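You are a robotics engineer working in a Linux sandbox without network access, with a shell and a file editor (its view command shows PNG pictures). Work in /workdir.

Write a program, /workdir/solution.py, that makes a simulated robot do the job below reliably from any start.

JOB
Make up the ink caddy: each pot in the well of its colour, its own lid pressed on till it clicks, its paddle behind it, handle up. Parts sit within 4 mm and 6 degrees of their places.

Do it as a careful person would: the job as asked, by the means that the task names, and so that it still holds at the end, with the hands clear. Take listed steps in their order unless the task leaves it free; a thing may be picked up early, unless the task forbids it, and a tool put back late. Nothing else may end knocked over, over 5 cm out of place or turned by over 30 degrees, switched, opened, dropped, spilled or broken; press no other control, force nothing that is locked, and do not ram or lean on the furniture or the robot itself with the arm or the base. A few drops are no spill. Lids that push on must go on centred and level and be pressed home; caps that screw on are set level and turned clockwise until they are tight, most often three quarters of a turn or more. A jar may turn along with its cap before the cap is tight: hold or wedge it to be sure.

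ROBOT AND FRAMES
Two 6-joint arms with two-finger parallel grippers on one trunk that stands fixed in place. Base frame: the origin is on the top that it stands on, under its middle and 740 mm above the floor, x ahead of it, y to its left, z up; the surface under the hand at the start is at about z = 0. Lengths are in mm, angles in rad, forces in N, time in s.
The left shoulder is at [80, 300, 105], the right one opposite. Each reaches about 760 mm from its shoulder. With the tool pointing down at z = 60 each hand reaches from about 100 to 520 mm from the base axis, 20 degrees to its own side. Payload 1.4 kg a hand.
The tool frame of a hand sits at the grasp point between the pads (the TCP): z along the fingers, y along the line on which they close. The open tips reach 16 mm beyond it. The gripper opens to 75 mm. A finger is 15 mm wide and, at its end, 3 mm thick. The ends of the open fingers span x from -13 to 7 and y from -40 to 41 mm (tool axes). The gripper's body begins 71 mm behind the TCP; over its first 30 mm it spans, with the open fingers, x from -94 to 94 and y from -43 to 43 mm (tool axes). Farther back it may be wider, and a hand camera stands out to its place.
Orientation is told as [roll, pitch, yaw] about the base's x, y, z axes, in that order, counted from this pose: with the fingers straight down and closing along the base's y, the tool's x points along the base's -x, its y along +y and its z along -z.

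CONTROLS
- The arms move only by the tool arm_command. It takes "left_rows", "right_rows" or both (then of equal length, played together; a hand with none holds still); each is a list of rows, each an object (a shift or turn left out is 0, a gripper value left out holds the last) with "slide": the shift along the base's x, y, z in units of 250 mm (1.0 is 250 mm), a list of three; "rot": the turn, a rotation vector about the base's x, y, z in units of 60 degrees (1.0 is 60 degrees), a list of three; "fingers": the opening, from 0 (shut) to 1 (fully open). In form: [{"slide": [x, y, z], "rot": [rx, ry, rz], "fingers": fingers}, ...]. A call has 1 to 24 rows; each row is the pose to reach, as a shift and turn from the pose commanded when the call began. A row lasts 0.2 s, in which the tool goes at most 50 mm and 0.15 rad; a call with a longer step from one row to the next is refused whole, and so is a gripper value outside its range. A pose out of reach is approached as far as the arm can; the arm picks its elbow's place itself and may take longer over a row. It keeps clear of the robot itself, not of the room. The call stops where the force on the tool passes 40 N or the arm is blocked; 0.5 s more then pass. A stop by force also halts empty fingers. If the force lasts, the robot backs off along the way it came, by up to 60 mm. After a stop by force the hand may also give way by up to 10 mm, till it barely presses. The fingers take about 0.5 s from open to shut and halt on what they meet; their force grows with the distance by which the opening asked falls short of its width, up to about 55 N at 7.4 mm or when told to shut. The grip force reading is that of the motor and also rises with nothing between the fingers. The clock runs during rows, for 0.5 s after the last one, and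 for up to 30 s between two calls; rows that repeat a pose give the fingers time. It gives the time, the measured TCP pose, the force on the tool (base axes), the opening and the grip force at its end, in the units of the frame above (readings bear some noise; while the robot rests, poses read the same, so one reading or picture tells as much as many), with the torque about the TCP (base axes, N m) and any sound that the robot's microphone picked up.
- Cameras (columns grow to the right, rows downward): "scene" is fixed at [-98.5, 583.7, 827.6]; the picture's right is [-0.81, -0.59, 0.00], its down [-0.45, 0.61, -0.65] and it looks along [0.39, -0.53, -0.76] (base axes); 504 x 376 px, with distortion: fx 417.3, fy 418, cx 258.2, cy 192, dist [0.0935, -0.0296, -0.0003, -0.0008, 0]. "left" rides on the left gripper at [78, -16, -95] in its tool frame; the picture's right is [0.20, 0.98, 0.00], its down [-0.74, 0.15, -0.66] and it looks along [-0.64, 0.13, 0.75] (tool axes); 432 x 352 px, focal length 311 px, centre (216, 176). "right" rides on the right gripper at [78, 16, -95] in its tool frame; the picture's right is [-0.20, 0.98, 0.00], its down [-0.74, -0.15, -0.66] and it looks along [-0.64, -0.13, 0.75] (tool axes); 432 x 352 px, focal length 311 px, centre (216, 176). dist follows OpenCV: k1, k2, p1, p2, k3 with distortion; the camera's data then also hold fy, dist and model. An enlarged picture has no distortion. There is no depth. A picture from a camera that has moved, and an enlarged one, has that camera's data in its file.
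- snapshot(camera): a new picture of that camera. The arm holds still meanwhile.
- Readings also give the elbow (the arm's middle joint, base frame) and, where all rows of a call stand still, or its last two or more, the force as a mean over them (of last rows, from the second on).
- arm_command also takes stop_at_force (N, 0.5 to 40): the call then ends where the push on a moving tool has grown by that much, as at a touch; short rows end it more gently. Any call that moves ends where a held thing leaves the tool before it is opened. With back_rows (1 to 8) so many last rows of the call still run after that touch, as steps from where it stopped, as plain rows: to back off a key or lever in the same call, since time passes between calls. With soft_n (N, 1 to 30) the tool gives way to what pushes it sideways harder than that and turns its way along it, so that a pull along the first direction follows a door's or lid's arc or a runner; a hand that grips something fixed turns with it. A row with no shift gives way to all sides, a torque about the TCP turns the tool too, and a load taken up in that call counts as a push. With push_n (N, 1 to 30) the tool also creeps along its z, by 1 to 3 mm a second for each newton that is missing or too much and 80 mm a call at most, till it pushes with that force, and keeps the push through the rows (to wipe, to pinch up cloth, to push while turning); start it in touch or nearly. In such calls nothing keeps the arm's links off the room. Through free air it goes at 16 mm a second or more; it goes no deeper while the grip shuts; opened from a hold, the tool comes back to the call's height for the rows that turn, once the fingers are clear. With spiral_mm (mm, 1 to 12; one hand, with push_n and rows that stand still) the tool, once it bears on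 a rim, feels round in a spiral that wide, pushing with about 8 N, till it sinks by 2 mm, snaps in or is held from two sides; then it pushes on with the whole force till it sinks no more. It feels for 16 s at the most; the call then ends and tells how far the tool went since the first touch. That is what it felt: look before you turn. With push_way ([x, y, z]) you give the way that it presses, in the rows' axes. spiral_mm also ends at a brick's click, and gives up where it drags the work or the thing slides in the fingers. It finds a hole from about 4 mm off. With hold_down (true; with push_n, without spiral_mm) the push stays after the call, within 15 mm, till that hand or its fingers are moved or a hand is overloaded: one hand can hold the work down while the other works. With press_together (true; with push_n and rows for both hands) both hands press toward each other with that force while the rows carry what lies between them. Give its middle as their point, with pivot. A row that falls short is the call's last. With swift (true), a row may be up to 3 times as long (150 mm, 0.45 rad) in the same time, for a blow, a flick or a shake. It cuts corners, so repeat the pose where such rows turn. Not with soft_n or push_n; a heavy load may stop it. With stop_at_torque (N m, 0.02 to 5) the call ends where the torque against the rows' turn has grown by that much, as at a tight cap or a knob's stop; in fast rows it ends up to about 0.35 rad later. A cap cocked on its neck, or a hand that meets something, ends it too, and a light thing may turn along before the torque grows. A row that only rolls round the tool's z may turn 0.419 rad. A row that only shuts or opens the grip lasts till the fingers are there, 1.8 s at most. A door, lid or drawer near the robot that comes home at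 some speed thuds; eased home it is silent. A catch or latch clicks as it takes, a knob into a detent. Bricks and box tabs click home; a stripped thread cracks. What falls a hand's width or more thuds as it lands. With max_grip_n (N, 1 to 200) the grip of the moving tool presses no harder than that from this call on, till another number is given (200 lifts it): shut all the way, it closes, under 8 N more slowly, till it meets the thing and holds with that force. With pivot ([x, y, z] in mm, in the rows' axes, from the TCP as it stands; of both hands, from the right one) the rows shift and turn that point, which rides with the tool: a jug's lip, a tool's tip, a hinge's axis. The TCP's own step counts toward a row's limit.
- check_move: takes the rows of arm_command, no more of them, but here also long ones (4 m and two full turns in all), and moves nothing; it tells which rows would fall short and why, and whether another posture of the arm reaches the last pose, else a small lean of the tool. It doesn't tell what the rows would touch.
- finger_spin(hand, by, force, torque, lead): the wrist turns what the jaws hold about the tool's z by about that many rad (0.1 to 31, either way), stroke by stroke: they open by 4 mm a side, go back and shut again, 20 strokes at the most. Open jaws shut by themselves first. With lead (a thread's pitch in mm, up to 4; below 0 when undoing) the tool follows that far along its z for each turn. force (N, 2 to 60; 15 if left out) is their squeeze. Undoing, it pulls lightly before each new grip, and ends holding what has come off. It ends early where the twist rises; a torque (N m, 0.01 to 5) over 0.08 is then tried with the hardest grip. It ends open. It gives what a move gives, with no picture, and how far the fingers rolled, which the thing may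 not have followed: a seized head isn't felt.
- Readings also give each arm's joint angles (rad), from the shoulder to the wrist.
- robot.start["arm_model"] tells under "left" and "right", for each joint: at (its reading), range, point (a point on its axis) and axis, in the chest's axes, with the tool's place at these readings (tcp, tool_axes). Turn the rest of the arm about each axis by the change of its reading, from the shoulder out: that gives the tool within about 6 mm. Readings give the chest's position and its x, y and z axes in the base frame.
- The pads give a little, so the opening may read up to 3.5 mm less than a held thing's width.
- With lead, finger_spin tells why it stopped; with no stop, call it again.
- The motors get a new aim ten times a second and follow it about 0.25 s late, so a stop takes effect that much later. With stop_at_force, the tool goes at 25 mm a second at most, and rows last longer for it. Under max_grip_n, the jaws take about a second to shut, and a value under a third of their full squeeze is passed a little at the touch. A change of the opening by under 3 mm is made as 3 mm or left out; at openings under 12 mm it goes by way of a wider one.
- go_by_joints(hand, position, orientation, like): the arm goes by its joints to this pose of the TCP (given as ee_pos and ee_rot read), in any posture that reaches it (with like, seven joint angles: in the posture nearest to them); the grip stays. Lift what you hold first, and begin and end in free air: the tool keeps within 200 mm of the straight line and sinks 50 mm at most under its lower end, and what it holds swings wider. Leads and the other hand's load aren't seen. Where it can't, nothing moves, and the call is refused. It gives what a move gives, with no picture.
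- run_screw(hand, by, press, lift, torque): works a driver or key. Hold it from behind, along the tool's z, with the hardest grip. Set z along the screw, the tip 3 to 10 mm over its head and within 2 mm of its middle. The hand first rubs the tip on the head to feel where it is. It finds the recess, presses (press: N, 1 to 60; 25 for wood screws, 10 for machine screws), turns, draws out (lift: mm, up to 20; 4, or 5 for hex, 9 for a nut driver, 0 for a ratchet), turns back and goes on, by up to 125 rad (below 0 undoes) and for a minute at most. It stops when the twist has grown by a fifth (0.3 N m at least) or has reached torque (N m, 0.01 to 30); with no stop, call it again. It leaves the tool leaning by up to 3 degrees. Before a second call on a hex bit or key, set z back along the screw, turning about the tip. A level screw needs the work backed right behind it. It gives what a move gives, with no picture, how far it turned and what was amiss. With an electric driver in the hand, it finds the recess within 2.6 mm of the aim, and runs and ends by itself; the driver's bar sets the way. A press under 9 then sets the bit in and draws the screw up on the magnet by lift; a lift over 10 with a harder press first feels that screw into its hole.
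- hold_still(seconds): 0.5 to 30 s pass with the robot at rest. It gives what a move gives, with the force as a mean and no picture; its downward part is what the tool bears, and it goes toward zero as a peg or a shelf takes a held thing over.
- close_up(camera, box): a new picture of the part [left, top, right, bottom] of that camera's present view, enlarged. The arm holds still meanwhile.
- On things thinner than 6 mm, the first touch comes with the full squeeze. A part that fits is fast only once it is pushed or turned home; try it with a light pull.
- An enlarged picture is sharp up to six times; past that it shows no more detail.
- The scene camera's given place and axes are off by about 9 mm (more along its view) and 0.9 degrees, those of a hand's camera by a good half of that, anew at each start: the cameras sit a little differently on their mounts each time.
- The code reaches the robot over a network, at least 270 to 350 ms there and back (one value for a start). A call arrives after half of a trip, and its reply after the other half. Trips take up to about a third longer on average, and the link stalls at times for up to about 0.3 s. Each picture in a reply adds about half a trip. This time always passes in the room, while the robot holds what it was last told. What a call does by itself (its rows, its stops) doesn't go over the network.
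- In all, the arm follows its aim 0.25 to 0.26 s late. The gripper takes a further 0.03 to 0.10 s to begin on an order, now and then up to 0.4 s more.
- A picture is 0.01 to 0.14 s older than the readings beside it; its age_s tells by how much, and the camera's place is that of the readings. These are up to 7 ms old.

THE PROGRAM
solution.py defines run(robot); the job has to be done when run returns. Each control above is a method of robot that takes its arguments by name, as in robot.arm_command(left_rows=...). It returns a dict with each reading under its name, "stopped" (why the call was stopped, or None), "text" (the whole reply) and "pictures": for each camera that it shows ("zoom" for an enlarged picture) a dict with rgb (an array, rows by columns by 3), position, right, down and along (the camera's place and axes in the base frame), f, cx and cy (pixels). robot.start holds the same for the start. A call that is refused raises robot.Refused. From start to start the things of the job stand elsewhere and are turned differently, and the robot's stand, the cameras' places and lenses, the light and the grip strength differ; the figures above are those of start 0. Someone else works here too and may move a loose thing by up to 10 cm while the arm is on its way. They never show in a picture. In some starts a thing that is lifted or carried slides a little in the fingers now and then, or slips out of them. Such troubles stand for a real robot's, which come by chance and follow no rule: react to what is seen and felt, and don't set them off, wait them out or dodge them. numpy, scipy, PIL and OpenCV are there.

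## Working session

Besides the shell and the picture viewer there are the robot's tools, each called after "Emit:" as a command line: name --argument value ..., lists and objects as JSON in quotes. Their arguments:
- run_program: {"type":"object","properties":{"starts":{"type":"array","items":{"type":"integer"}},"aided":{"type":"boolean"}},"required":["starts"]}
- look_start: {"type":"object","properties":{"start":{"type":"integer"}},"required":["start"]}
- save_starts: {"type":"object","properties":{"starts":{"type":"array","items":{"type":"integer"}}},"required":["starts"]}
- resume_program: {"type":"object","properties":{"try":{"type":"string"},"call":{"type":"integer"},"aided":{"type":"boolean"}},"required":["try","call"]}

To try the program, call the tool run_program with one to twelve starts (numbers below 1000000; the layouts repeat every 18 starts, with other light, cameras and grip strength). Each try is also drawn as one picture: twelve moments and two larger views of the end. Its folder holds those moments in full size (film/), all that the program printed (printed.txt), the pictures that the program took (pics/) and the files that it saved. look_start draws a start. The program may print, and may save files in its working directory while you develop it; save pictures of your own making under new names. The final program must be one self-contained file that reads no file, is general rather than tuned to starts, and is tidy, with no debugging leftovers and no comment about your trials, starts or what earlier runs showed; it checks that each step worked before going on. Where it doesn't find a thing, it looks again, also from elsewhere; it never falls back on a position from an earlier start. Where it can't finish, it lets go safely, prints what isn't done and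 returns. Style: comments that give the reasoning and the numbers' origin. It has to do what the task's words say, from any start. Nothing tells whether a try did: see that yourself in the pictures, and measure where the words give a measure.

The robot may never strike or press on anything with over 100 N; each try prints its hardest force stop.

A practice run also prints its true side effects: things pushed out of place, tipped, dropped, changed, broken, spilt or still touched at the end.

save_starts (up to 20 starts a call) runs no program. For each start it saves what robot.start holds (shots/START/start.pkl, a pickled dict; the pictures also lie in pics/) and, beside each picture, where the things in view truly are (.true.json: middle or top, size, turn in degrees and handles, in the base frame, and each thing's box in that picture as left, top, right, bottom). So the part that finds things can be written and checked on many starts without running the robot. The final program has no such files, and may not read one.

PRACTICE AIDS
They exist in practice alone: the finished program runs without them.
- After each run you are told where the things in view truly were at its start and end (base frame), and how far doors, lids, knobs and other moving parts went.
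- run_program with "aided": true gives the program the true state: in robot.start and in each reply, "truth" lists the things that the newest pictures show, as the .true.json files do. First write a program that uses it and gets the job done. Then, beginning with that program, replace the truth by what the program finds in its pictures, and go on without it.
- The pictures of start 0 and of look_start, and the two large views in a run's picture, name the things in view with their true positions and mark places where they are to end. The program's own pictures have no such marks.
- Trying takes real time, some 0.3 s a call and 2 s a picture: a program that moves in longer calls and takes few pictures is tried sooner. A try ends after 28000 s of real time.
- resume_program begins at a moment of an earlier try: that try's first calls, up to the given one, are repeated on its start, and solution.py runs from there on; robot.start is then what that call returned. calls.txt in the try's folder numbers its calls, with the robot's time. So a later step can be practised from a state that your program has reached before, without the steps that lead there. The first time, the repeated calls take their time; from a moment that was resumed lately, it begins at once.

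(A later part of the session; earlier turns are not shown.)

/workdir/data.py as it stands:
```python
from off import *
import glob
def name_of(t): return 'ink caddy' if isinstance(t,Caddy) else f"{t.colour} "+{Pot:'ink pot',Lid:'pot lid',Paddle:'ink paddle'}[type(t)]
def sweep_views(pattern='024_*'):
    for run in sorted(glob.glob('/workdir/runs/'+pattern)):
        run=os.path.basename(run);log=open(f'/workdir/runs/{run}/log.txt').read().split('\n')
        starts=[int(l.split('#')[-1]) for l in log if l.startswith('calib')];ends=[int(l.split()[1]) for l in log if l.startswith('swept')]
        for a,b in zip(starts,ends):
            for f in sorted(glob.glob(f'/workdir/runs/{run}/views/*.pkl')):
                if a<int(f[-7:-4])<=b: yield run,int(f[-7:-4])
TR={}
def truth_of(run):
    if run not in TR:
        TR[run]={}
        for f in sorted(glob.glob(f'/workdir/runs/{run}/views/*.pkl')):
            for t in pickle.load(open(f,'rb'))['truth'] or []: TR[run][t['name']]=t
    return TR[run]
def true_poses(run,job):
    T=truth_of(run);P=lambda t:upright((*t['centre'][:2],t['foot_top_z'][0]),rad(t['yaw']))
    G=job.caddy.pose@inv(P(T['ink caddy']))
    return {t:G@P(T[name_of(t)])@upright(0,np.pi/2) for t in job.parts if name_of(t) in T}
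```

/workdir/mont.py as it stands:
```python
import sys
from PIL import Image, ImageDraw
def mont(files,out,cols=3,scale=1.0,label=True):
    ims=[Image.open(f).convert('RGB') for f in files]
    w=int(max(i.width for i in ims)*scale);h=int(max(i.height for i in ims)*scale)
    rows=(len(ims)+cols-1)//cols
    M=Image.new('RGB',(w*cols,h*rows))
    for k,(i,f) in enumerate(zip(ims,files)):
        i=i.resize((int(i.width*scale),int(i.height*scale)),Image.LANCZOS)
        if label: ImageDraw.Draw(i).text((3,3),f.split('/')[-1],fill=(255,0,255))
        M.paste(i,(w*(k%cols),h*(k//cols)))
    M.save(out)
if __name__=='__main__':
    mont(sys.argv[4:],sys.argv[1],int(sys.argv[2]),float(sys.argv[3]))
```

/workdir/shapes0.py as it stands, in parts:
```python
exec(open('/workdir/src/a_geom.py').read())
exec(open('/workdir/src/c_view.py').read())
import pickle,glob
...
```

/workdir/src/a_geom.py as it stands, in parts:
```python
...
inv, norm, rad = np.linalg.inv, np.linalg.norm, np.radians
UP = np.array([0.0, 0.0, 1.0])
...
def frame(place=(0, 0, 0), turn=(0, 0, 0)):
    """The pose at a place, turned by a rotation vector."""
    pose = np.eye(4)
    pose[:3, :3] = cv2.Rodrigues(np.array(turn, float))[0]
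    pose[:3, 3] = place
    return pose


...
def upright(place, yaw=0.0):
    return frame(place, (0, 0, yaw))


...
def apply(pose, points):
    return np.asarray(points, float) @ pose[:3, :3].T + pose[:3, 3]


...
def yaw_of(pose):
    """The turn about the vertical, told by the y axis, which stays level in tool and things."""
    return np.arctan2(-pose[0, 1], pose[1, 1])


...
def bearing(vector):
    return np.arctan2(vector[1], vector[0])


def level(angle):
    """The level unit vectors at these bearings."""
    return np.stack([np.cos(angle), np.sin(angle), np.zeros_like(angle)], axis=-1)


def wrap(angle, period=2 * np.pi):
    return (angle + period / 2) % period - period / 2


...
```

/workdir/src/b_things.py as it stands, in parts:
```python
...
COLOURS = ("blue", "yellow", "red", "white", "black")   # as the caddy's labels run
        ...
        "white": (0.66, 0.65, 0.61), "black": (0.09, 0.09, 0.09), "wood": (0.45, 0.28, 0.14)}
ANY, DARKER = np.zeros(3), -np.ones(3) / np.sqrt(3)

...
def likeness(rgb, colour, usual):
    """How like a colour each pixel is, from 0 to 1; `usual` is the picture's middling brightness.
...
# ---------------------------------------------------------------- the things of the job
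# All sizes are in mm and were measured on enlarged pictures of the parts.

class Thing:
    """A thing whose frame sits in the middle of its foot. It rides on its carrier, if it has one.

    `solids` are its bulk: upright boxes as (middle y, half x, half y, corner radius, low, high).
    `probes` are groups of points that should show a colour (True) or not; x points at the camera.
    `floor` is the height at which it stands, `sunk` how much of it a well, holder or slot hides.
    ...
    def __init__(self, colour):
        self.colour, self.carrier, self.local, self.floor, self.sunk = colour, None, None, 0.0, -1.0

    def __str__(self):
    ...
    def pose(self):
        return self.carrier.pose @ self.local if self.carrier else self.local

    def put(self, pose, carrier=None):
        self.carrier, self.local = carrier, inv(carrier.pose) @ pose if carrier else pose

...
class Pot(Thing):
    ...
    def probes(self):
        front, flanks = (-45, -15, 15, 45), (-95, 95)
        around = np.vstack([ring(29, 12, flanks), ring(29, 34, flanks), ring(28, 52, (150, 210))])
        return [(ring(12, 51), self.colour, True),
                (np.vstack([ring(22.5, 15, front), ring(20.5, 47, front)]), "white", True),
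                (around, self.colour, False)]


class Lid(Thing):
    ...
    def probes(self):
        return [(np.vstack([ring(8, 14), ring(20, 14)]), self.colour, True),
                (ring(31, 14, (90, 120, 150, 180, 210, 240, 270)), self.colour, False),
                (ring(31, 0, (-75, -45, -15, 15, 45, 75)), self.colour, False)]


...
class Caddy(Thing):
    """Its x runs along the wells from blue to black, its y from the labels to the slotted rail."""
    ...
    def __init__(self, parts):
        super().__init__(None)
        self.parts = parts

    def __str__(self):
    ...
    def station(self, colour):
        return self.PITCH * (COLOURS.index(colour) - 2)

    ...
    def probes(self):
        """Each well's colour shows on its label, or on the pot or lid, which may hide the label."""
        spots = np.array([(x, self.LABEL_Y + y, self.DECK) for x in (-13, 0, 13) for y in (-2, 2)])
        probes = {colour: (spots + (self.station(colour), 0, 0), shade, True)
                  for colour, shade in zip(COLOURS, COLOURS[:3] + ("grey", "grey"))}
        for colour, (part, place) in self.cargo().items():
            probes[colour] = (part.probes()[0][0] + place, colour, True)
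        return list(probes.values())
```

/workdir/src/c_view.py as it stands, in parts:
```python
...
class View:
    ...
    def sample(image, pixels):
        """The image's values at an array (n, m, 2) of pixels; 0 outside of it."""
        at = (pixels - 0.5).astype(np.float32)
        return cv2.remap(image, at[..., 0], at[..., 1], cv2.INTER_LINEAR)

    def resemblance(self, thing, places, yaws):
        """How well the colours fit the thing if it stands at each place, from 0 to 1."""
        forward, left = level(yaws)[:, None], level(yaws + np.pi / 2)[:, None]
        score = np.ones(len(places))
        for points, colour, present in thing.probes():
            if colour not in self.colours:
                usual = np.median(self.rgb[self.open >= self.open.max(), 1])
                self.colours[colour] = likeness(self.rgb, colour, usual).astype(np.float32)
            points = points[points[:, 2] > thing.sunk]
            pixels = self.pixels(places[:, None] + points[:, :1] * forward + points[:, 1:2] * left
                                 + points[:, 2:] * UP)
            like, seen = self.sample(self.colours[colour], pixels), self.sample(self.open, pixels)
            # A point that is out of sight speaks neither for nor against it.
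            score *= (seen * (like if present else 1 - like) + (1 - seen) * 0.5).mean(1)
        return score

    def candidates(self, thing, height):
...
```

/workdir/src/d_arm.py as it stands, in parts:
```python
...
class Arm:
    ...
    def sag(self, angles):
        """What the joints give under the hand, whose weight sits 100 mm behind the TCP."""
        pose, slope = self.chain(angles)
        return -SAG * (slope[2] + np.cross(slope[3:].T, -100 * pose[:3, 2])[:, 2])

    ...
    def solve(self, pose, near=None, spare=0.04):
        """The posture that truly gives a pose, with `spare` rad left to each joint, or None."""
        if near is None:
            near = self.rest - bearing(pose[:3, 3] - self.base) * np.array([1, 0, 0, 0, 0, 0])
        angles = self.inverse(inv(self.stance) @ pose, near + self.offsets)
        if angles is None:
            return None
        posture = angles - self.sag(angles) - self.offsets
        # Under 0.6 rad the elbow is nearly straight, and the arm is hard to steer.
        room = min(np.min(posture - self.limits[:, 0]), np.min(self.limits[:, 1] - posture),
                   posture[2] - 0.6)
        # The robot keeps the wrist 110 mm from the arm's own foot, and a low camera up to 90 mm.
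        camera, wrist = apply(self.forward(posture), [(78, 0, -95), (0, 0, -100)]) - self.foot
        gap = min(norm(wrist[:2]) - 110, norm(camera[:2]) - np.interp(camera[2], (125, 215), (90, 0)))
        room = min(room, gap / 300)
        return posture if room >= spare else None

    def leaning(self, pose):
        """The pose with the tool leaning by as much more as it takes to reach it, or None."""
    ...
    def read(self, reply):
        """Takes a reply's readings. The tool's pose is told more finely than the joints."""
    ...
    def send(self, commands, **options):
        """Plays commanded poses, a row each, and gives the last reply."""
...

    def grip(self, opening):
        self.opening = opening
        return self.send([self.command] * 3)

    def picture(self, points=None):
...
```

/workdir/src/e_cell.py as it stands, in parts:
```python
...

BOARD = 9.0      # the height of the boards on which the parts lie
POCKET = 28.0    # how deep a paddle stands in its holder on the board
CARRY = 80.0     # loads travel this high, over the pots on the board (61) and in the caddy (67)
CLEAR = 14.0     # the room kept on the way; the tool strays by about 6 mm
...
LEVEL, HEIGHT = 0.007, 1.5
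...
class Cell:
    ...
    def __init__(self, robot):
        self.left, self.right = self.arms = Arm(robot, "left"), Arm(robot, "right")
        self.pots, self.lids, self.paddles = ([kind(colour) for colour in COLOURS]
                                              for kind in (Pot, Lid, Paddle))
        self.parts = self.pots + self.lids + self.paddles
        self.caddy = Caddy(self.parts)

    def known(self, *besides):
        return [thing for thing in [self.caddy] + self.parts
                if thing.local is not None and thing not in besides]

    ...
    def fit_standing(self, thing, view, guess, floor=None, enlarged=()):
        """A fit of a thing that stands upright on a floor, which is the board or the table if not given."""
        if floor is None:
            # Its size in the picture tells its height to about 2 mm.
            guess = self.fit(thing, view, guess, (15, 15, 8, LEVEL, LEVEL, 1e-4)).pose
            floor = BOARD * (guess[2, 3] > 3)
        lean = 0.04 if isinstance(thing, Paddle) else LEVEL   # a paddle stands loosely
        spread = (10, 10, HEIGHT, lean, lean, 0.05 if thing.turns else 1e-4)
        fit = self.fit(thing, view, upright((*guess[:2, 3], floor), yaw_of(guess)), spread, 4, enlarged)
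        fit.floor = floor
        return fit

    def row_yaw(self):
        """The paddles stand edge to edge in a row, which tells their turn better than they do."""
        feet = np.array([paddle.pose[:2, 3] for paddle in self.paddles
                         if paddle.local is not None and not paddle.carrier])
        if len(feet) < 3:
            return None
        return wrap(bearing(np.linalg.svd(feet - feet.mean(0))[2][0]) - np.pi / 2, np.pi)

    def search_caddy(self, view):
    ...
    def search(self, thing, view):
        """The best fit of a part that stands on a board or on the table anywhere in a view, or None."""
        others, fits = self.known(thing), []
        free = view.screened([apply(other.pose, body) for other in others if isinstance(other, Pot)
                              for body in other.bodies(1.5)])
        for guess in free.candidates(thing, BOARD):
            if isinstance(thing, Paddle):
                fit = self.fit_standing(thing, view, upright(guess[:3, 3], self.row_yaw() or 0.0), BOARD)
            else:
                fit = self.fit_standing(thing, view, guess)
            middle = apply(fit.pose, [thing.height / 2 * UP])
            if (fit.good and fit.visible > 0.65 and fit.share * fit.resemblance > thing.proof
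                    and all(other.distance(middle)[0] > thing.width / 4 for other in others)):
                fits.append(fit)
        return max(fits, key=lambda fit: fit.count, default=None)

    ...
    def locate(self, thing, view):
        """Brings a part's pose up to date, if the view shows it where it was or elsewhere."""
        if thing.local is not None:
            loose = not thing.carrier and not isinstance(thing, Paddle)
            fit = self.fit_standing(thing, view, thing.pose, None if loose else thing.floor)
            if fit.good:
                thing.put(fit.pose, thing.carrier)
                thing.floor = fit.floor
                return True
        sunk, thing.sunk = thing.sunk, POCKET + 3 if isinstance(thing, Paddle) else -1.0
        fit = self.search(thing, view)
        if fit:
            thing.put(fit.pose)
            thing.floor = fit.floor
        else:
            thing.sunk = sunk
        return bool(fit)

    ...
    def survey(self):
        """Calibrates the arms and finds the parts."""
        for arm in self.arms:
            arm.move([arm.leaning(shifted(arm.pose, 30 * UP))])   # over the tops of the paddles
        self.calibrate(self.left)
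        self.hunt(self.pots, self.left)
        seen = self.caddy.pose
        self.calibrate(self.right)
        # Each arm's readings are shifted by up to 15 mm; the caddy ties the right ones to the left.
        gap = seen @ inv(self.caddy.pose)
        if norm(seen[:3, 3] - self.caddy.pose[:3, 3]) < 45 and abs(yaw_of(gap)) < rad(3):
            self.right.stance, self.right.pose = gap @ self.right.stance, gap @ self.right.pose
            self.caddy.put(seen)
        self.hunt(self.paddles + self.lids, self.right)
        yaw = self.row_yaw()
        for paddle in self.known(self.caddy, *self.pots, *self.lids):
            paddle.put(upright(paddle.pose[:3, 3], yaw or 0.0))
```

```bash
cd /workdir && sed -n 378,394p runs/028_start7/log.txt | cut -c1-220; ls runs/028_start7/ov | awk -F. '$1>640 && $1<680' | tr '\n' ' '; python3 mont.py pics/m.png 3 0.6 $(ls runs/028_start7/ov/*.jpg | awk -F'[/.]' '$4>640 && $4<670' | head -6); python3 t23.py '028_*' | cut -c1-200
```

```text
  grip #640 23.6 -> 24.0 0.1 at [430.2 -34.7  96.1]
  caddy True [220 0.74 r1.00 v0.34] [382.3 -29.3   0.6] tilt [0.1 0.1] yaw -94.7
  locate #643 red paddle True [39 0.75 r1.00 v1.00] [-0.3  0.9 -0.6]
hunt # 643 missing [] ['red paddle [430.8 -32.5  14.2] 14']
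== white paddle #643 right 10 direct [425.8 -97.1  14.6]
  grip #649 0.0 -> 13.1 57.8 at [ 394.  -467.4   82.7]
the white paddle isn't seen in the right hand
the white paddle isn't seen in the right hand
  load #666 [53 0.58 r0.09 v0.51] in hand [ 6.6 -1.1 71.7] [ 380.6 -110.3   80.6] tilt [-3.8 -3. ] yaw -5.4
  caddy None [57 0.22 r1.00 v0.15] [382.3 -29.3   0.6] tilt [0.1 0.1] yaw -94.7
  miss [-45.2 -13.2  66. ] 
the right hand can't reach the place for the white paddle
the right hand can't reach the place for the white paddle
  #675 stopped stopped in row 3 (right hand): the force on the tool changed by as much as was asked; the commanded pose now lies on the row's line, as far along as the tool got {'stopped in row 3 (right hand)': "the forc
  #675 text ["stopped in row 3 (right hand): the force on the tool changed by as much as was asked; the commanded pose now lies on the row's line, as far along as the tool got"]
  grip #677 23.6 -> 23.5 0.1 at [296.7 -46.9 141.5]
  locate #681 white paddle False [1 0.03 r0.31 v0.57] 
643.jpg 645.jpg 647.jpg 657.jpg 661.jpg 666.jpg 674.jpg 1 blue 18 366 tilt0 2 est  [-1.7 -0.8] yaw -0.6 [59 0.95 r1.00 v1.00] | tilt1 2 90 0.90  [-3.5 -0.7  4. ]
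1 yellow 18 421 tilt0 3 est  [-1.1 -1.3] yaw 0.7 [51 0.82 r1.00 v1.00] | tilt1 4 94 0.87  [ 3.2 -0.5  2.3]
1 red 10 453 tilt0 3 est  [-1.5 -2.2] yaw 0.7 [47 0.76 r1.00 v1.00] | tilt1 4 58 0.64  [-8.9 -0.8  5.6]
1 white 10 482 tilt0 2 est  [-2.4 -1.6] yaw -1.2 [49 0.79 r1.00 v1.00] | tilt1 2 78 0.82  [-3.3 -1.   0.8]
1 black 10 512 tilt0 3 est  [-0.9 -2. ] yaw -4.5 [43 0.69 r0.55 v1.00] | tilt1 4 89 0.90  [-5.3 -0.6  8.6]
11 blue 18 454 tilt0 2 est  [-0.7 -1.1] yaw -1.1 [56 0.85 r1.00 v1.00] | tilt1 2 90 0.94  [-3.9  0.1  1.5]
11 yellow 18 512 tilt0 4 est  [-1.2 -1.4] yaw -3.7 [46 0.70 r1.00 v1.00] | tilt1 4 82 0.83  [-0.7  0.1  3.3]
11 red 18 571 tilt0 2 est  [0.1 0.4] yaw 0.0 [35 0.56 r0.93 v1.00] | tilt1 2 75 0.68  [ 1.6 -0.3  2. ]
11 white 26 650 tilt0 2 est  [-0.6 -0.1] yaw 1.8 [39 0.63 r1.00 v1.00] | tilt1 2 90 0.81  [ 0.1 -0.1  6.1]
11 black 18 700 tilt0 2 est  [-0.7 -0.6] yaw -3.7 [55 0.83 r0.75 v1.00] | tilt1 2 91 0.87  [-5.2 -0.2  5.2]
13 blue 26 499 tilt0 2 est  [-0.8 -0.8] yaw -4.6 [40 0.74 r1.00 v0.87] | tilt1 1 92 0.86  [-1.5 -0.3  4. ]
13 yellow 26 561 tilt0 4 est  [-0.2 -0.7] yaw -3.4 [40 0.70 r1.00 v0.92] | tilt1 4 86 0.84  [-7.5  0.2  5.9]
13 red 26 630 tilt0 2 est  [-0.2 -0. ] yaw -1.2 [35 0.62 r0.95 v0.90] | tilt1 2 94 0.87  [ 2.  -0.5  1.7]
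13 white 14 656 tilt0 2 est  [-0.9 -0.9] yaw 0.7 [56 0.90 r1.00 v1.00] | tilt1 2 88 0.93  [-2.7  0.1  0.2]
13 black 10 714 tilt0 2 est  [-0.8 -0.9] yaw -2.7 [36 0.58 r0.33 v1.00] | tilt1 2 86 0.93  [-3.7 -0.7  0.7]
3 blue 22 515 tilt0 2 est  [-0.8  0.3] yaw -7.5 [45 0.73 r1.00 v1.00] | tilt1 2 87 0.89  [-1.6 -0.3  4.3]
3 yellow 22 575 tilt0 2 est  [-1.  -1.7] yaw -7.3 [48 0.77 r1.00 v1.00] | tilt1 2 73 0.77  [-3.4  0.1  0.4]
3 red 22 701 tilt0 1 est  [-1.6 -0.1] yaw -8.3 [31 0.50 r1.00 v1.00] | tilt1 1 87 0.91  [-0.8 -0.2  0.4]
3 white 14 736 tilt0 2 est  [-0.4  2.6] yaw -6.4 [57 0.92 r1.00 v1.00] | tilt1 3 86 0.86  [ 1.7 -0.   1. ]
3 black 10 772 tilt0 4 est  [-0.7  0.4] yaw -8.5 [45 0.68 r0.65 v1.00] | tilt1 3 90 0.85  [ 3.1 -0.5  3.5]
4 black 10 500 tilt0 2 est  [-0.  1.] yaw 0.2 [36 0.58 r0.42 v1.00] | tilt1 2 90 0.85  [ 1.4 -0.1  2.5]
4 white 22 557 tilt0 2 est  [-0.9 -1. ] yaw -3.6 [55 0.89 r1.00 v1.00] | tilt1 3 95 0.97  [-5.8  0.   3.5]
4 red 10 588 tilt0 3 est  [-1.5 -2.3] yaw -5.1 [49 0.79 r1.00 v1.00] | tilt1 2 63 0.69  [-6.1 -0.2  3.4]
4 yellow 10 616 tilt0 2 est  [-0.5 -2.2] yaw -2.8 [56 0.90 r0.88 v1.00] | tilt1 2 84 0.90  [-6.1 -0.   2.7]
4 blue 10 646 tilt0 2 est  [-1.2 -1.5] yaw -2.3 [51 0.82 r1.00 v1.00] | tilt1 2 81 0.85  [-6.  -0.2  6.1]
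7 blue 26 495 tilt0 4 est  [-0.7  0.4] yaw -3.1 [36 0.55 r1.00 v1.00] | tilt1 5 85 0.81  [ 0.8 -0.6  3.6]
7 yellow 26 551 tilt0 4 est  [-1.  1.] yaw 0.2 [45 0.73 r1.00 v1.00] | tilt1 4 68 0.63  [-0.4 -0.5  2.6]
7 red 18 585 tilt0 4 est  [-1.6  0.9] yaw -4.8 [39 0.63 r1.00 v1.00] | tilt1 4 62 0.62  [-7.4 -0.5 10.6]
7 red 18 621 tilt0 4 est  [-1.3  0.3] yaw -6.8 [37 0.56 r1.00 v1.00] | tilt1 4 71 0.65  [ 1.3 -0.7  5.8]
7 white 10 647 tilt0 4 est  [-1.7 -0.4] yaw -5.8 [53 0.80 r1.00 v1.00] | tilt1 5 53 0.58  [-5.2 -1.1 -0.3]
```

View /workdir/pics/m.png

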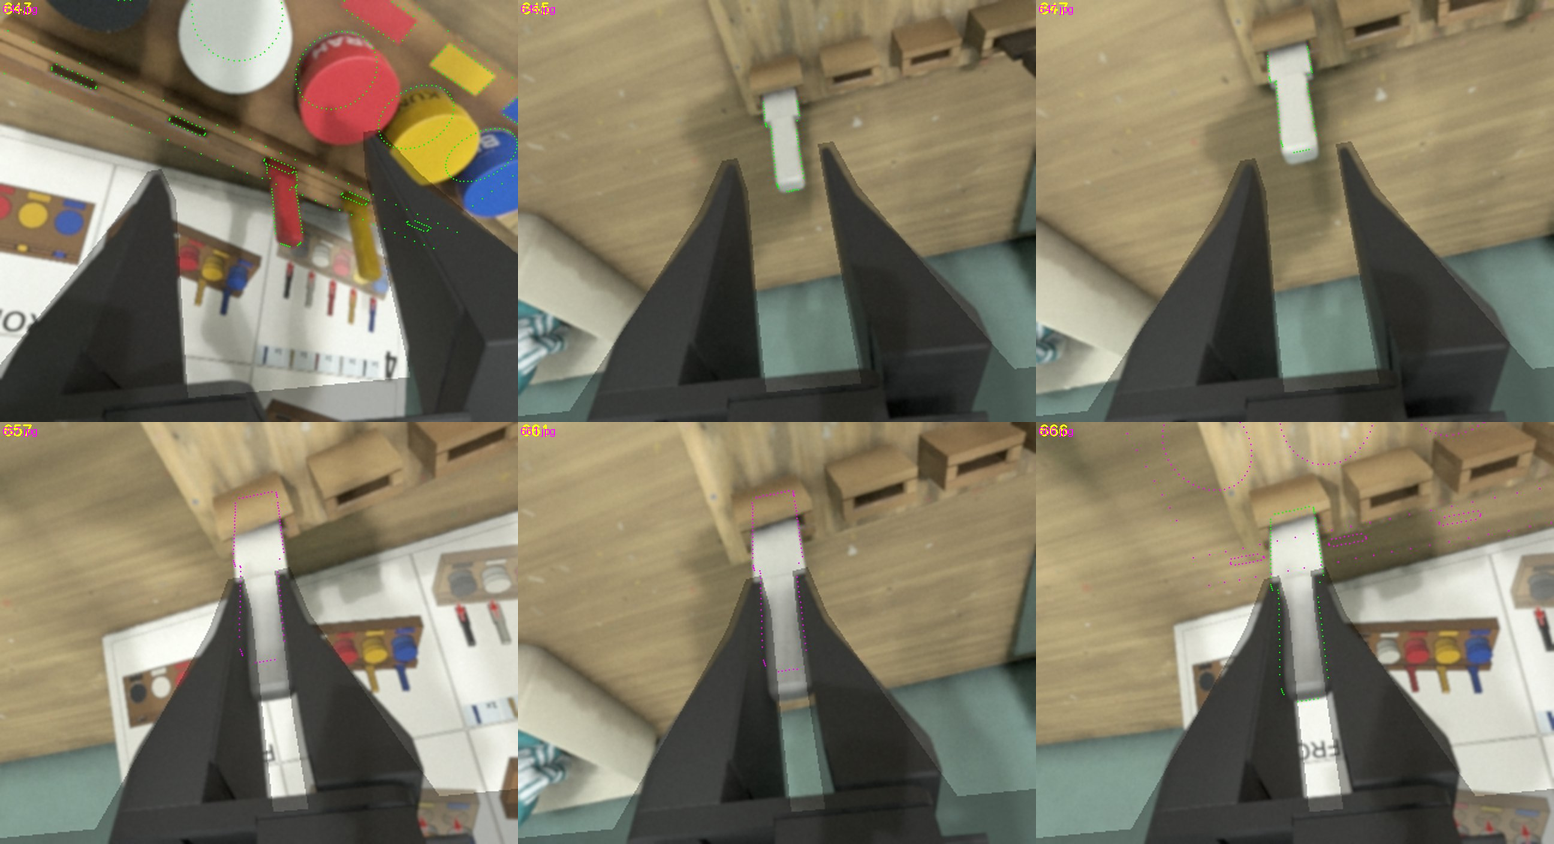

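```bash
cd /workdir && for s in 4 11; do grep -n -B3 -A4 "robot's body" runs/028_start$s/log.txt | cut -c1-260 | head -24; echo; done; cat probe1.py | head -50; ls dev*.py; head -40 dev7.py
```

```text
194-  locate #361 white lid True [46 0.85 r0.71 v1.00] [-0.4  1.   1.3]
195-hunt # 361 missing [] ['white lid [405.   64.7  55.9] 55']
196-== red lid #361 right 10 direct [399.4  -0.   54.5]
197:  #365 stopped None {'right hand out of reach, approached as far as the arm can': "row 7 (row 7: the arm would meet the robot's body; short by 4.0 mm and 0.0 rad)"}
198:  #365 text ["right hand out of reach, approached as far as the arm can: row 7 (row 7: the arm would meet the robot's body; short by 4.0 mm and 0.0 rad)"]
199-  settle #368 [ 0.2 -0.4  0.3]
200:  #369 stopped None {'right hand out of reach, approached as far as the arm can': "row 1 (row 1: the arm would meet the robot's body; short by 7.0 mm and 0.0 rad)"}
201:  #369 text ["right hand out of reach, approached as far as the arm can: row 1 (row 1: the arm would meet the robot's body; short by 7.0 mm and 0.0 rad)"]
202:  #370 stopped None {'right hand out of reach, approached as far as the arm can': "row 1 (row 1: the arm would meet the robot's body; short by 7.0 mm and 0.017 rad)"}
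203:  #370 text ["right hand out of reach, approached as far as the arm can: row 1 (row 1: the arm would meet the robot's body; short by 7.0 mm and 0.017 rad)"]
204:  #371 stopped None {'right hand out of reach, approached as far as the arm can': "row 1 (row 1: the arm would meet the robot's body; short by 7.0 mm and 0.0 rad)"}
205:  #371 text ["right hand out of reach, approached as far as the arm can: row 1 (row 1: the arm would meet the robot's body; short by 7.0 mm and 0.0 rad)"]
206-  held #371 [ 0.1 -0.6 21.2] F [0.3 0.4 1. ] lean 10.0 yaw 20.0
207-the right hand was held up on its way to [ 247. -294.   28.]
208-hunt # 374 missing [] ['red lid [ 247.8 -294.1    9. ] 9']
209-== red lid #374 right 10 direct [399.4  -0.   54.5]
210:  #380 stopped None {'right hand out of reach, approached as far as the arm can': "row 1 (row 1: the arm would meet the robot's body; short by 7.0 mm and 0.0 rad)"}
211:  #380 text ["right hand out of reach, approached as far as the arm can: row 1 (row 1: the arm would meet the robot's body; short by 7.0 mm and 0.0 rad)"]
212:  #381 stopped None {'right hand out of reach, approached as far as the arm can': "row 1 (row 1: the arm would meet the robot's body; short by 6.0 mm and 0.0 rad)"}
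213:  #381 text ["right hand out of reach, approached as far as the arm can: row 1 (row 1: the arm would meet the robot's body; short by 6.0 mm and 0.0 rad)"]
214:  #382 stopped None {'right hand out of reach, approached as far as the arm can': "row 1 (row 1: the arm would meet the robot's body; short by 7.0 mm and 0.0 rad)"}
215:  #382 text ["right hand out of reach, approached as far as the arm can: row 1 (row 1: the arm would meet the robot's body; short by 7.0 mm and 0.0 rad)"]
216-  held #382 [-0.3  0.1 24.5] F [-0.3 -1.4  0.6] lean 10.0 yaw 20.0
217-the right hand was held up on its way to [ 247. -294.   28.]

211-hunt # 391 missing [] ['white lid [336.8  44.8  55.9] 55']
212-== black lid #391 right 10 direct [339.6 -18.2  54.9]
213-  locate #393 yellow paddle False [12 0.30 r0.19 v0.71] 
214:  #396 stopped None {'right hand out of reach, approached as far as the arm can': "row 1 (row 1: the arm would meet the robot's body; short by 5.0 mm and 0.0 rad)"}
215:  #396 text ["right hand out of reach, approached as far as the arm can: row 1 (row 1: the arm would meet the robot's body; short by 5.0 mm and 0.0 rad)"]
216:  #397 stopped None {'right hand out of reach, approached as far as the arm can': "row 1 (row 1: the arm would meet the robot's body; short by 7.0 mm and 0.0 rad)"}
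217:  #397 text ["right hand out of reach, approached as far as the arm can: row 1 (row 1: the arm would meet the robot's body; short by 7.0 mm and 0.0 rad)"]
218:  #398 stopped None {'right hand out of reach, approached as far as the arm can': "row 1 (row 1: the arm would meet the robot's body; short by 6.0 mm and 0.0 rad)"}
219:  #398 text ["right hand out of reach, approached as far as the arm can: row 1 (row 1: the arm would meet the robot's body; short by 6.0 mm and 0.0 rad)"]
220-  held #398 [-1.6 -0.7 18.1] F [ 0.7 -1.7  2. ] lean 10.0 yaw 25.0
221-the right hand was held up on its way to [ 246. -276.   27.]
222-hunt # 400 missing [] ['black lid [ 246.  -278.2    7.4] 9']
223-== black lid #400 right 10 direct [339.6 -18.2  54.9]
224:  #405 stopped None {'right hand out of reach, approached as far as the arm can': "row 1 (row 1: the arm would meet the robot's body; short by 5.0 mm and 0.0 rad)"}
225:  #405 text ["right hand out of reach, approached as far as the arm can: row 1 (row 1: the arm would meet the robot's body; short by 5.0 mm and 0.0 rad)"]
226:  #406 stopped None {'right hand out of reach, approached as far as the arm can': "row 1 (row 1: the arm would meet the robot's body; short by 7.0 mm and 0.017 rad)"}
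227:  #406 text ["right hand out of reach, approached as far as the arm can: row 1 (row 1: the arm would meet the robot's body; short by 7.0 mm and 0.017 rad)"]
228:  #407 stopped None {'right hand out of reach, approached as far as the arm can': "row 1 (row 1: the arm would meet the robot's body; short by 6.0 mm and 0.0 rad)"}
229:  #407 text ["right hand out of reach, approached as far as the arm can: row 1 (row 1: the arm would meet the robot's body; short by 6.0 mm and 0.0 rad)"]
230-  held #407 [-0.9 -1.5 17.8] F [0.2 1.  1.4] lean 10.0 yaw 24.0
231-the right hand was held up on its way to [ 247. -276.   27.]
232-hunt # 409 missing [] ['black lid [ 246.  -278.4    7.4] 9']
233-== black lid #409 right 10 direct [339.6 -18.2  54.9]
234-  settle #415 [-0.7  0.4 -1.1]

import pickle,re,collections
from mock import *
o=pickle.load(open('runs/017_start1/probe.pkl','rb'))
tab=collections.defaultdict(list);lim=[]
for b,t,l,z,txt in o:
    m=re.search(r'\(row (\d+): ([^;]*);',txt)
    r=None if not m else 310-10*int(m[1])
    tab[b,t].append('  -' if not m else f"{r}{'' if 'body' in m[2] else '*'}")
    if m and 'body' in m[2]: lim.append((b,t,l,z,r))
for k,v in tab.items(): print(k,' | '.join(' '.join(v[i:i+4]) for i in range(0,16,4)))
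print({re.search(r'\(row (\d+): ([^;]*);',x[4])[2] for x in o if 'short' in x[4]})
for b,t,l,z,r in lim[::3]:
    P=tool_pose(r*level(rad(b))+z*UP,rad(b+t),rad(l));c=apply(P,(78,16,-95));print((b,t,l,z),r,'cam',c.round(),round(norm(c[:2])))
dev1.py
dev2.py
dev3.py
dev4.py
dev5.py
dev6.py
dev7.py
dev_log.py
dev_survey.py
def run(robot):
    job=begin(robot);r=SPY[0]
    try:
        for arm in job.arms: arm.move([arm.leaning(shifted(arm.pose, 30 * UP))])
        arm=job.right;job.calibrate(arm);job.hunt(job.paddles+job.lids,arm)
        thing=job.lids[1];grip=grip_on(thing,rad(14));arm.opening=70
        heading=rad(2.5)
        tool=lambda lift:upright(thing.pose[:3,3]+lift*UP,heading)@grip
        job.travel(arm,tool(71));arm.move([tool(25)],14)
        L=job.left
        L.move([tool_pose((300,150,170),rad(-60),rad(20))]);L.move([tool_pose((330,-20,130),rad(-80),rad(40))])
        Image.fromarray(L.picture()['rgb']).save('side0.png')
        for lift in range(22,-1,-2):
            rep=arm.glide([tool(lift)],2)
            print(lift,(arm.pose-tool(lift))[:3,3],np.array(rep['right_wrist_force']),rep['right_torque'],pose_txt(arm.pose))
        Image.fromarray(L.picture()['rgb']).save('side1.png')
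        Image.fromarray(L.picture(np.array([[200,-229,0],[430,-229,150]]))['rgb']).save('side2.png')
        Image.fromarray(r.close_up(camera='scene',box=[250,30,400,150])['pictures']['zoom']['rgb']).save('side3.png')
        arm.move([tool(71)],8)
    except Exception: traceback.print_exc(file=OUT)
    flush()
```

```bash
cd /workdir && tail -32 runs/017_start1/solution.py; python3 probe1.py | head -24
```

```text
    th=[job.caddy]+job.parts;ref=lambda x:x and (job.arms if x[0]=='a' else th)[x[1]]
    for t,d in zip(th,S['things']): t.__dict__.update(d);t.carrier=ref(d['carrier'])
    for a,d in zip(job.arms,S['arms']): a.__dict__.update(d);a.load=ref(d['load']);a.robot=robot
    return job
def begin(robot,resume=None):
    SPY[0]=robot=Spy(robot)
    JOB[0]=job=restore(robot,resume) if resume else Job(robot)
    pickle.dump(robot.start,open('start.pkl','wb'))
    return job
def mark(job): save(job,f'at{SPY[0].n}.pkl')
JOB=[None]
def _pic(arm,pic,*a):
    os.makedirs('views',exist_ok=True)
    S=state(JOB[0]);S['arms']=[{**d,'robot':None} for d in S['arms']]
    pickle.dump(dict(S,pic=pic,side=arm.side),open(f'views/{SPY[0].n:03d}.pkl','wb'))
spy_on(Arm,'picture',_pic)


def run(robot):
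    job=begin(robot);a=job.right;out=[]
    for x in job.arms: x.move([x.leaning(shifted(x.pose,30*UP))])
    job.park(job.left);job.park(a)
    for bear,turns in ((0,(0,30,60,-60)),(50,(0,-40,40)),(-50,(0,40))):
      for turn in turns:
        for lean in (0,10,20,30):
          for z in (25,55,100,150):
            P=[tool_pose(a.base+r*level(rad(bear))+z*UP,rad(bear+turn),rad(lean)) for r in range(300,60,-10)]
            rows=[{"slide": ((p[:3, 3] - a.command[:3, 3]) / 250).tolist(),"rot": (turn_of(p @ inv(a.command)) / rad(60)).tolist()} for p in P]
            try: t=robot.check_move(right_rows=rows)['text']
            except robot.Refused as e: t='REFUSED '+str(e)
            out.append((bear,turn,lean,z,t))
    pickle.dump(out,open('probe.pkl','wb'))
(0, 0) 150 140 100 90* | 180 160 120 70* | 190 190 150   - | 200 200 180   -
(0, 30) 150 140 80 100* | 160 150 90 70* | 170 160 120 70* | 160 180 140 80*
(0, 60) 110 110 100 110* | 120 120 100 100* | 120 130 110 100* | 130 130 110 120*
(0, -60) 110 110 100 110* | 120 120 100 100* | 130 130 100 100* | 130 130 110 120*
(50, 0) 150 140 100 90* | 180 160 120 70* | 190 190 150   - | 200 200 180   -
(50, -40) 90 90 90 100* | 100 100 90 80* | 110 110 90 80* | 120 120 90 90*
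(50, 40) 130 120 90 100* | 140 120 90 80* | 140 130 90 80* | 140 130 90 90*
(-50, 0) 150 140 100 90* | 180 160 120 70* | 190 190 150   - | 200 200 180   -
(-50, 40) 130 120 90 100* | 140 120 90 80* | 130 130 90 80* | 120 130 90 90*
{'joint 4 at its end (1 is at the shoulder)', "the arm would meet the robot's body"}
(0, 0, 0, 25) 150 cam [ 72.  16. 120.] 74
(0, 0, 10, 25) 180 cam [ 87.  16. 105.] 88
(0, 0, 20, 25) 190 cam [84. 16. 88.] 86
(0, 0, 30, 25) 200 cam [85. 16. 68.] 86
(0, 30, 0, 25) 150 cam [ 74. -25. 120.] 79
(0, 30, 10, 25) 160 cam [ 71. -33. 105.] 78
(0, 30, 20, 25) 170 cam [ 70. -39.  88.] 80
(0, 30, 30, 25) 160 cam [ 52. -44.  68.] 68
(0, 60, 0, 25) 110 cam [ 57. -60. 120.] 83
(0, 60, 10, 25) 120 cam [ 59. -73. 105.] 94
(0, 60, 20, 25) 120 cam [ 53. -84.  88.] 99
(0, 60, 30, 25) 130 cam [ 59. -92.  68.] 109
(0, -60, 0, 25) 110 cam [ 85.  76. 120.] 114
(0, -60, 10, 25) 120 cam [ 87.  89. 105.] 124
```

```bash
cd /workdir && rm -rf src_028 && cp -r src src_028 && python3 - <<'EOF'
import re
def sub(path, old, new, count=1):
    s=open(path).read()
    assert s.count(old)>=1,(path,old)
    assert count!=1 or s.count(old)==1,(path,old,s.count(old))
    open(path,'w').write(s.replace(old,new))
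# ---- view
sub('src/c_view.py','''    def resemblance(self, thing, places, yaws):
        """How well the colours fit the thing if it stands at each place, from 0 to 1."""
        forward, left = level(yaws)[:, None], level(yaws + np.pi / 2)[:, None]
        score = np.ones(len(places))
        for points, colour, present in thing.probes():
            if colour not in self.colours:
                usual = np.median(self.rgb[self.open >= self.open.max(), 1])
                self.colours[colour] = likeness(self.rgb, colour, usual).astype(np.float32)
            points = points[points[:, 2] > thing.sunk]
            pixels = self.pixels(places[:, None] + points[:, :1] * forward + points[:, 1:2] * left
                                 + points[:, 2:] * UP)
            like, seen = self.sample(self.colours[colour], pixels), self.sample(self.open, pixels)
            # A point that is out of sight speaks neither for nor against it.
            score *= (seen * (like if present else 1 - like) + (1 - seen) * 0.5).mean(1)
        return score
''','''    def shows(self, colour, points):
        """How far each group of points (an array n, m, 3) shows a colour, from 0 to 1."""
        if colour not in self.colours:
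            usual = np.median(self.rgb[self.open >= self.open.max(), 1])
            self.colours[colour] = likeness(self.rgb, colour, usual).astype(np.float32)
        pixels = self.pixels(points)
        like, seen = self.sample(self.colours[colour], pixels), self.sample(self.open, pixels)
        # A point that is out of sight speaks neither for nor against it.
        return (seen * like + (1 - seen) * 0.5).mean(1)

    def resemblance(self, thing, places, yaws):
        """How well the colours fit the thing if it stands at each place, from 0 to 1."""
        forward, left = level(yaws)[:, None], level(yaws + np.pi / 2)[:, None]
        score = np.ones(len(places))
        for points, colour, present in thing.probes():
            x, y, z = points[points[:, 2] > thing.sunk].T[:, :, None]
            shown = self.shows(colour, places[:, None] + x * forward + y * left + z * UP)
            score *= shown if present else 1 - shown
        return score
''')
sub('src/a_geom.py','''ANY, DARKER =''','''# What is left of a colour where its brightness can't be relied on.
HUE = dict(zip(COLOURS, ("blue", "yellow", "red", "grey", "grey")))
ANY, DARKER =''')
sub('src/b_things.py','''        probes = {colour: (spots + (self.station(colour), 0, 0), shade, True)
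                  for colour, shade in zip(COLOURS, COLOURS[:3] + ("grey", "grey"))}
''','''        probes = {colour: (spots + (self.station(colour), 0, 0), HUE[colour], True) for colour in COLOURS}
''')
# ---- arm
sub('src/d_arm.py','''        posture = angles - self.sag(angles) - self.offsets
        # Under 0.6 rad the elbow is nearly straight, and the arm is hard to steer.
        room = min(np.min(posture - self.limits[:, 0]), np.min(self.limits[:, 1] - posture),
                   posture[2] - 0.6)
        # The robot keeps the wrist 110 mm from the arm's own foot, and a low camera up to 90 mm.
        camera, wrist = apply(self.forward(posture), [(78, 0, -95), (0, 0, -100)]) - self.foot
        gap = min(norm(wrist[:2]) - 110, norm(camera[:2]) - np.interp(camera[2], (125, 215), (90, 0)))
        room = min(room, gap / 300)
        return posture if room >= spare else None
''','''        posture = angles - self.sag(angles) - self.offsets
        return posture if self.leeway(posture) >= spare else None

    def leeway(self, posture):
        """How far a posture stays from the arm's limits, in rad or in units of 300 mm."""
        # The robot keeps the wrist 110 mm from the arm's own foot, and a low camera up to 95 mm.
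        camera, wrist = apply(self.forward(posture), [(78, 0, -95), (0, 0, -100)]) - self.foot
        gap = min(norm(wrist[:2]) - 110, norm(camera[:2]) - np.interp(camera[2], (125, 215), (95, 0)))
        # Under 0.6 rad the elbow is nearly straight, and the arm is hard to steer.
        return min(*(posture - self.limits[:, 0]), *(self.limits[:, 1] - posture), posture[2] - 0.6, gap / 300)
''')
sub('src/d_arm.py','''    def grip(self, opening):
        self.opening = opening
        return self.send([self.command] * 3)
''','''    def grip(self, opening, squeeze=200):
        self.opening = opening
        return self.send([self.command] * 3, max_grip_n=squeeze)
''')
# ---- cell
sub('src/e_cell.py','POCKET = 28.0 ','POCKET = 29.0 ')
sub('src/e_cell.py','POCKET + 3 if','POCKET if')
sub('src/e_cell.py','''        self.caddy = Caddy(self.parts)
''','''        self.caddy, self.row = Caddy(self.parts), 0.0
''')
sub('src/e_cell.py','''            # Its size in the picture tells its height to about 2 mm.
            guess = self.fit(thing, view, guess, (15, 15, 8, LEVEL, LEVEL, 1e-4)).pose
            floor = BOARD * (guess[2, 3] > 3)
        lean = 0.04 if isinstance(thing, Paddle) else LEVEL   # a paddle stands loosely
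        spread = (10, 10, HEIGHT, lean, lean, 0.05 if thing.turns else 1e-4)
        fit = self.fit(thing, view, upright((*guess[:2, 3], floor), yaw_of(guess)), spread, 4, enlarged)
        fit.floor = floor
        return fit

    def row_yaw(self):
        """The paddles stand edge to edge in a row, which tells their turn better than they do."""
        feet = np.array([paddle.pose[:2, 3] for paddle in self.paddles
                         if paddle.local is not None and not paddle.carrier])
        if len(feet) < 3:
            return None
        return wrap(bearing(np.linalg.svd(feet - feet.mean(0))[2][0]) - np.pi / 2, np.pi)
''','''            # Its size in the picture tells its height: 7 to 10 mm on a board, up to 5 on the table.
            guess = self.fit(thing, view, guess, (15, 15, 8, LEVEL, LEVEL, 1e-4)).pose
            floor = BOARD * (guess[2, 3] > (5 if thing.floor else 6.5))
        yaw, pitches, turns = yaw_of(guess), [0], (LEVEL, LEVEL, 0.05 if thing.turns else 1e-4)
        if isinstance(thing, Paddle):
            # It stands loosely, and leans to the front or the back by up to 0.07 rad.
            yaw, pitches, turns = self.row_yaw() if floor == BOARD else yaw, (0, 0.06, -0.06), (0.03, 0.05, 0.005)
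        guess = upright((*guess[:2, 3], floor), yaw)
        fit = max((self.fit(thing, view, guess @ frame(turn=(0, pitch, 0)), (10, 10, HEIGHT, *turns), 4, enlarged)
                   for pitch in pitches), key=lambda fit: fit.count)
        fit.floor = floor
        return fit

    def row_yaw(self):
        """The paddles stand edge to edge in a row, which tells their turn better than they do."""
        lips = [apply(paddle.pose, POCKET * UP) for paddle in self.known()
                if isinstance(paddle, Paddle) and not paddle.carrier]
        yaws = [wrap(bearing(one - other) - np.pi / 2, np.pi)
                for one, other in itertools.combinations(lips, 2) if norm(one - other) > 80]
        if len(yaws) > 2 and np.ptp(yaws) < 0.1:
            self.row = np.mean(yaws)
        return self.row
''')
sub('src/e_cell.py','''            if isinstance(thing, Paddle):
                fit = self.fit_standing(thing, view, upright(guess[:3, 3], self.row_yaw() or 0.0), BOARD)
            else:
                fit = self.fit_standing(thing, view, guess)
''','''            fit = self.fit_standing(thing, view, guess, BOARD if isinstance(thing, Paddle) else None)
''')
sub('src/e_cell.py','''        yaw = self.row_yaw()
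        for paddle in self.known(self.caddy, *self.pots, *self.lids):
            paddle.put(upright(paddle.pose[:3, 3], yaw or 0.0))
''','')
sub('src/e_cell.py','''BOARD = 9.0      # the height of the boards on which the parts lie
POCKET = 29.0    # how deep a paddle stands in its holder on the board
''','')
sub('src/b_things.py','''# All sizes are in mm and were measured on enlarged pictures of the parts.

''','''# All sizes are in mm and were measured on enlarged pictures of the parts.

BOARD = 9.0     # the height of the boards on which the parts lie
POCKET = 29.0   # how deep a paddle stands in its holder on the board


''')
sub('src/b_things.py','''        self.colour, self.carrier, self.local, self.floor, self.sunk = colour, None, None, 0.0, -1.0
''','''        self.colour, self.carrier, self.local, self.floor, self.sunk = colour, None, None, BOARD, -1.0
''')
sub('src/b_things.py','''        self.parts = parts
''','''        self.parts, self.floor = parts, 0.0
''')
EOF
grep -n "floor" src/f_job.py
```

```text
24:        thing.floor = self.local[2, 3] + (self.carrier.floor if self.carrier else 0)
139:            self.approach(arm, tool(CARRY - thing.floor))
141:                arm.move([tool(max(clear, CARRY - thing.floor)), tool(clear)], 14)
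160:        arm.move([shifted(start, (CARRY - thing.floor) * UP)], 12)Traceback (most recent call last):
  File "<stdin>", line 43, in <module>
  File "<stdin>", line 4, in sub
AssertionError: ('src/a_geom.py', 'ANY, DARKER =')
```

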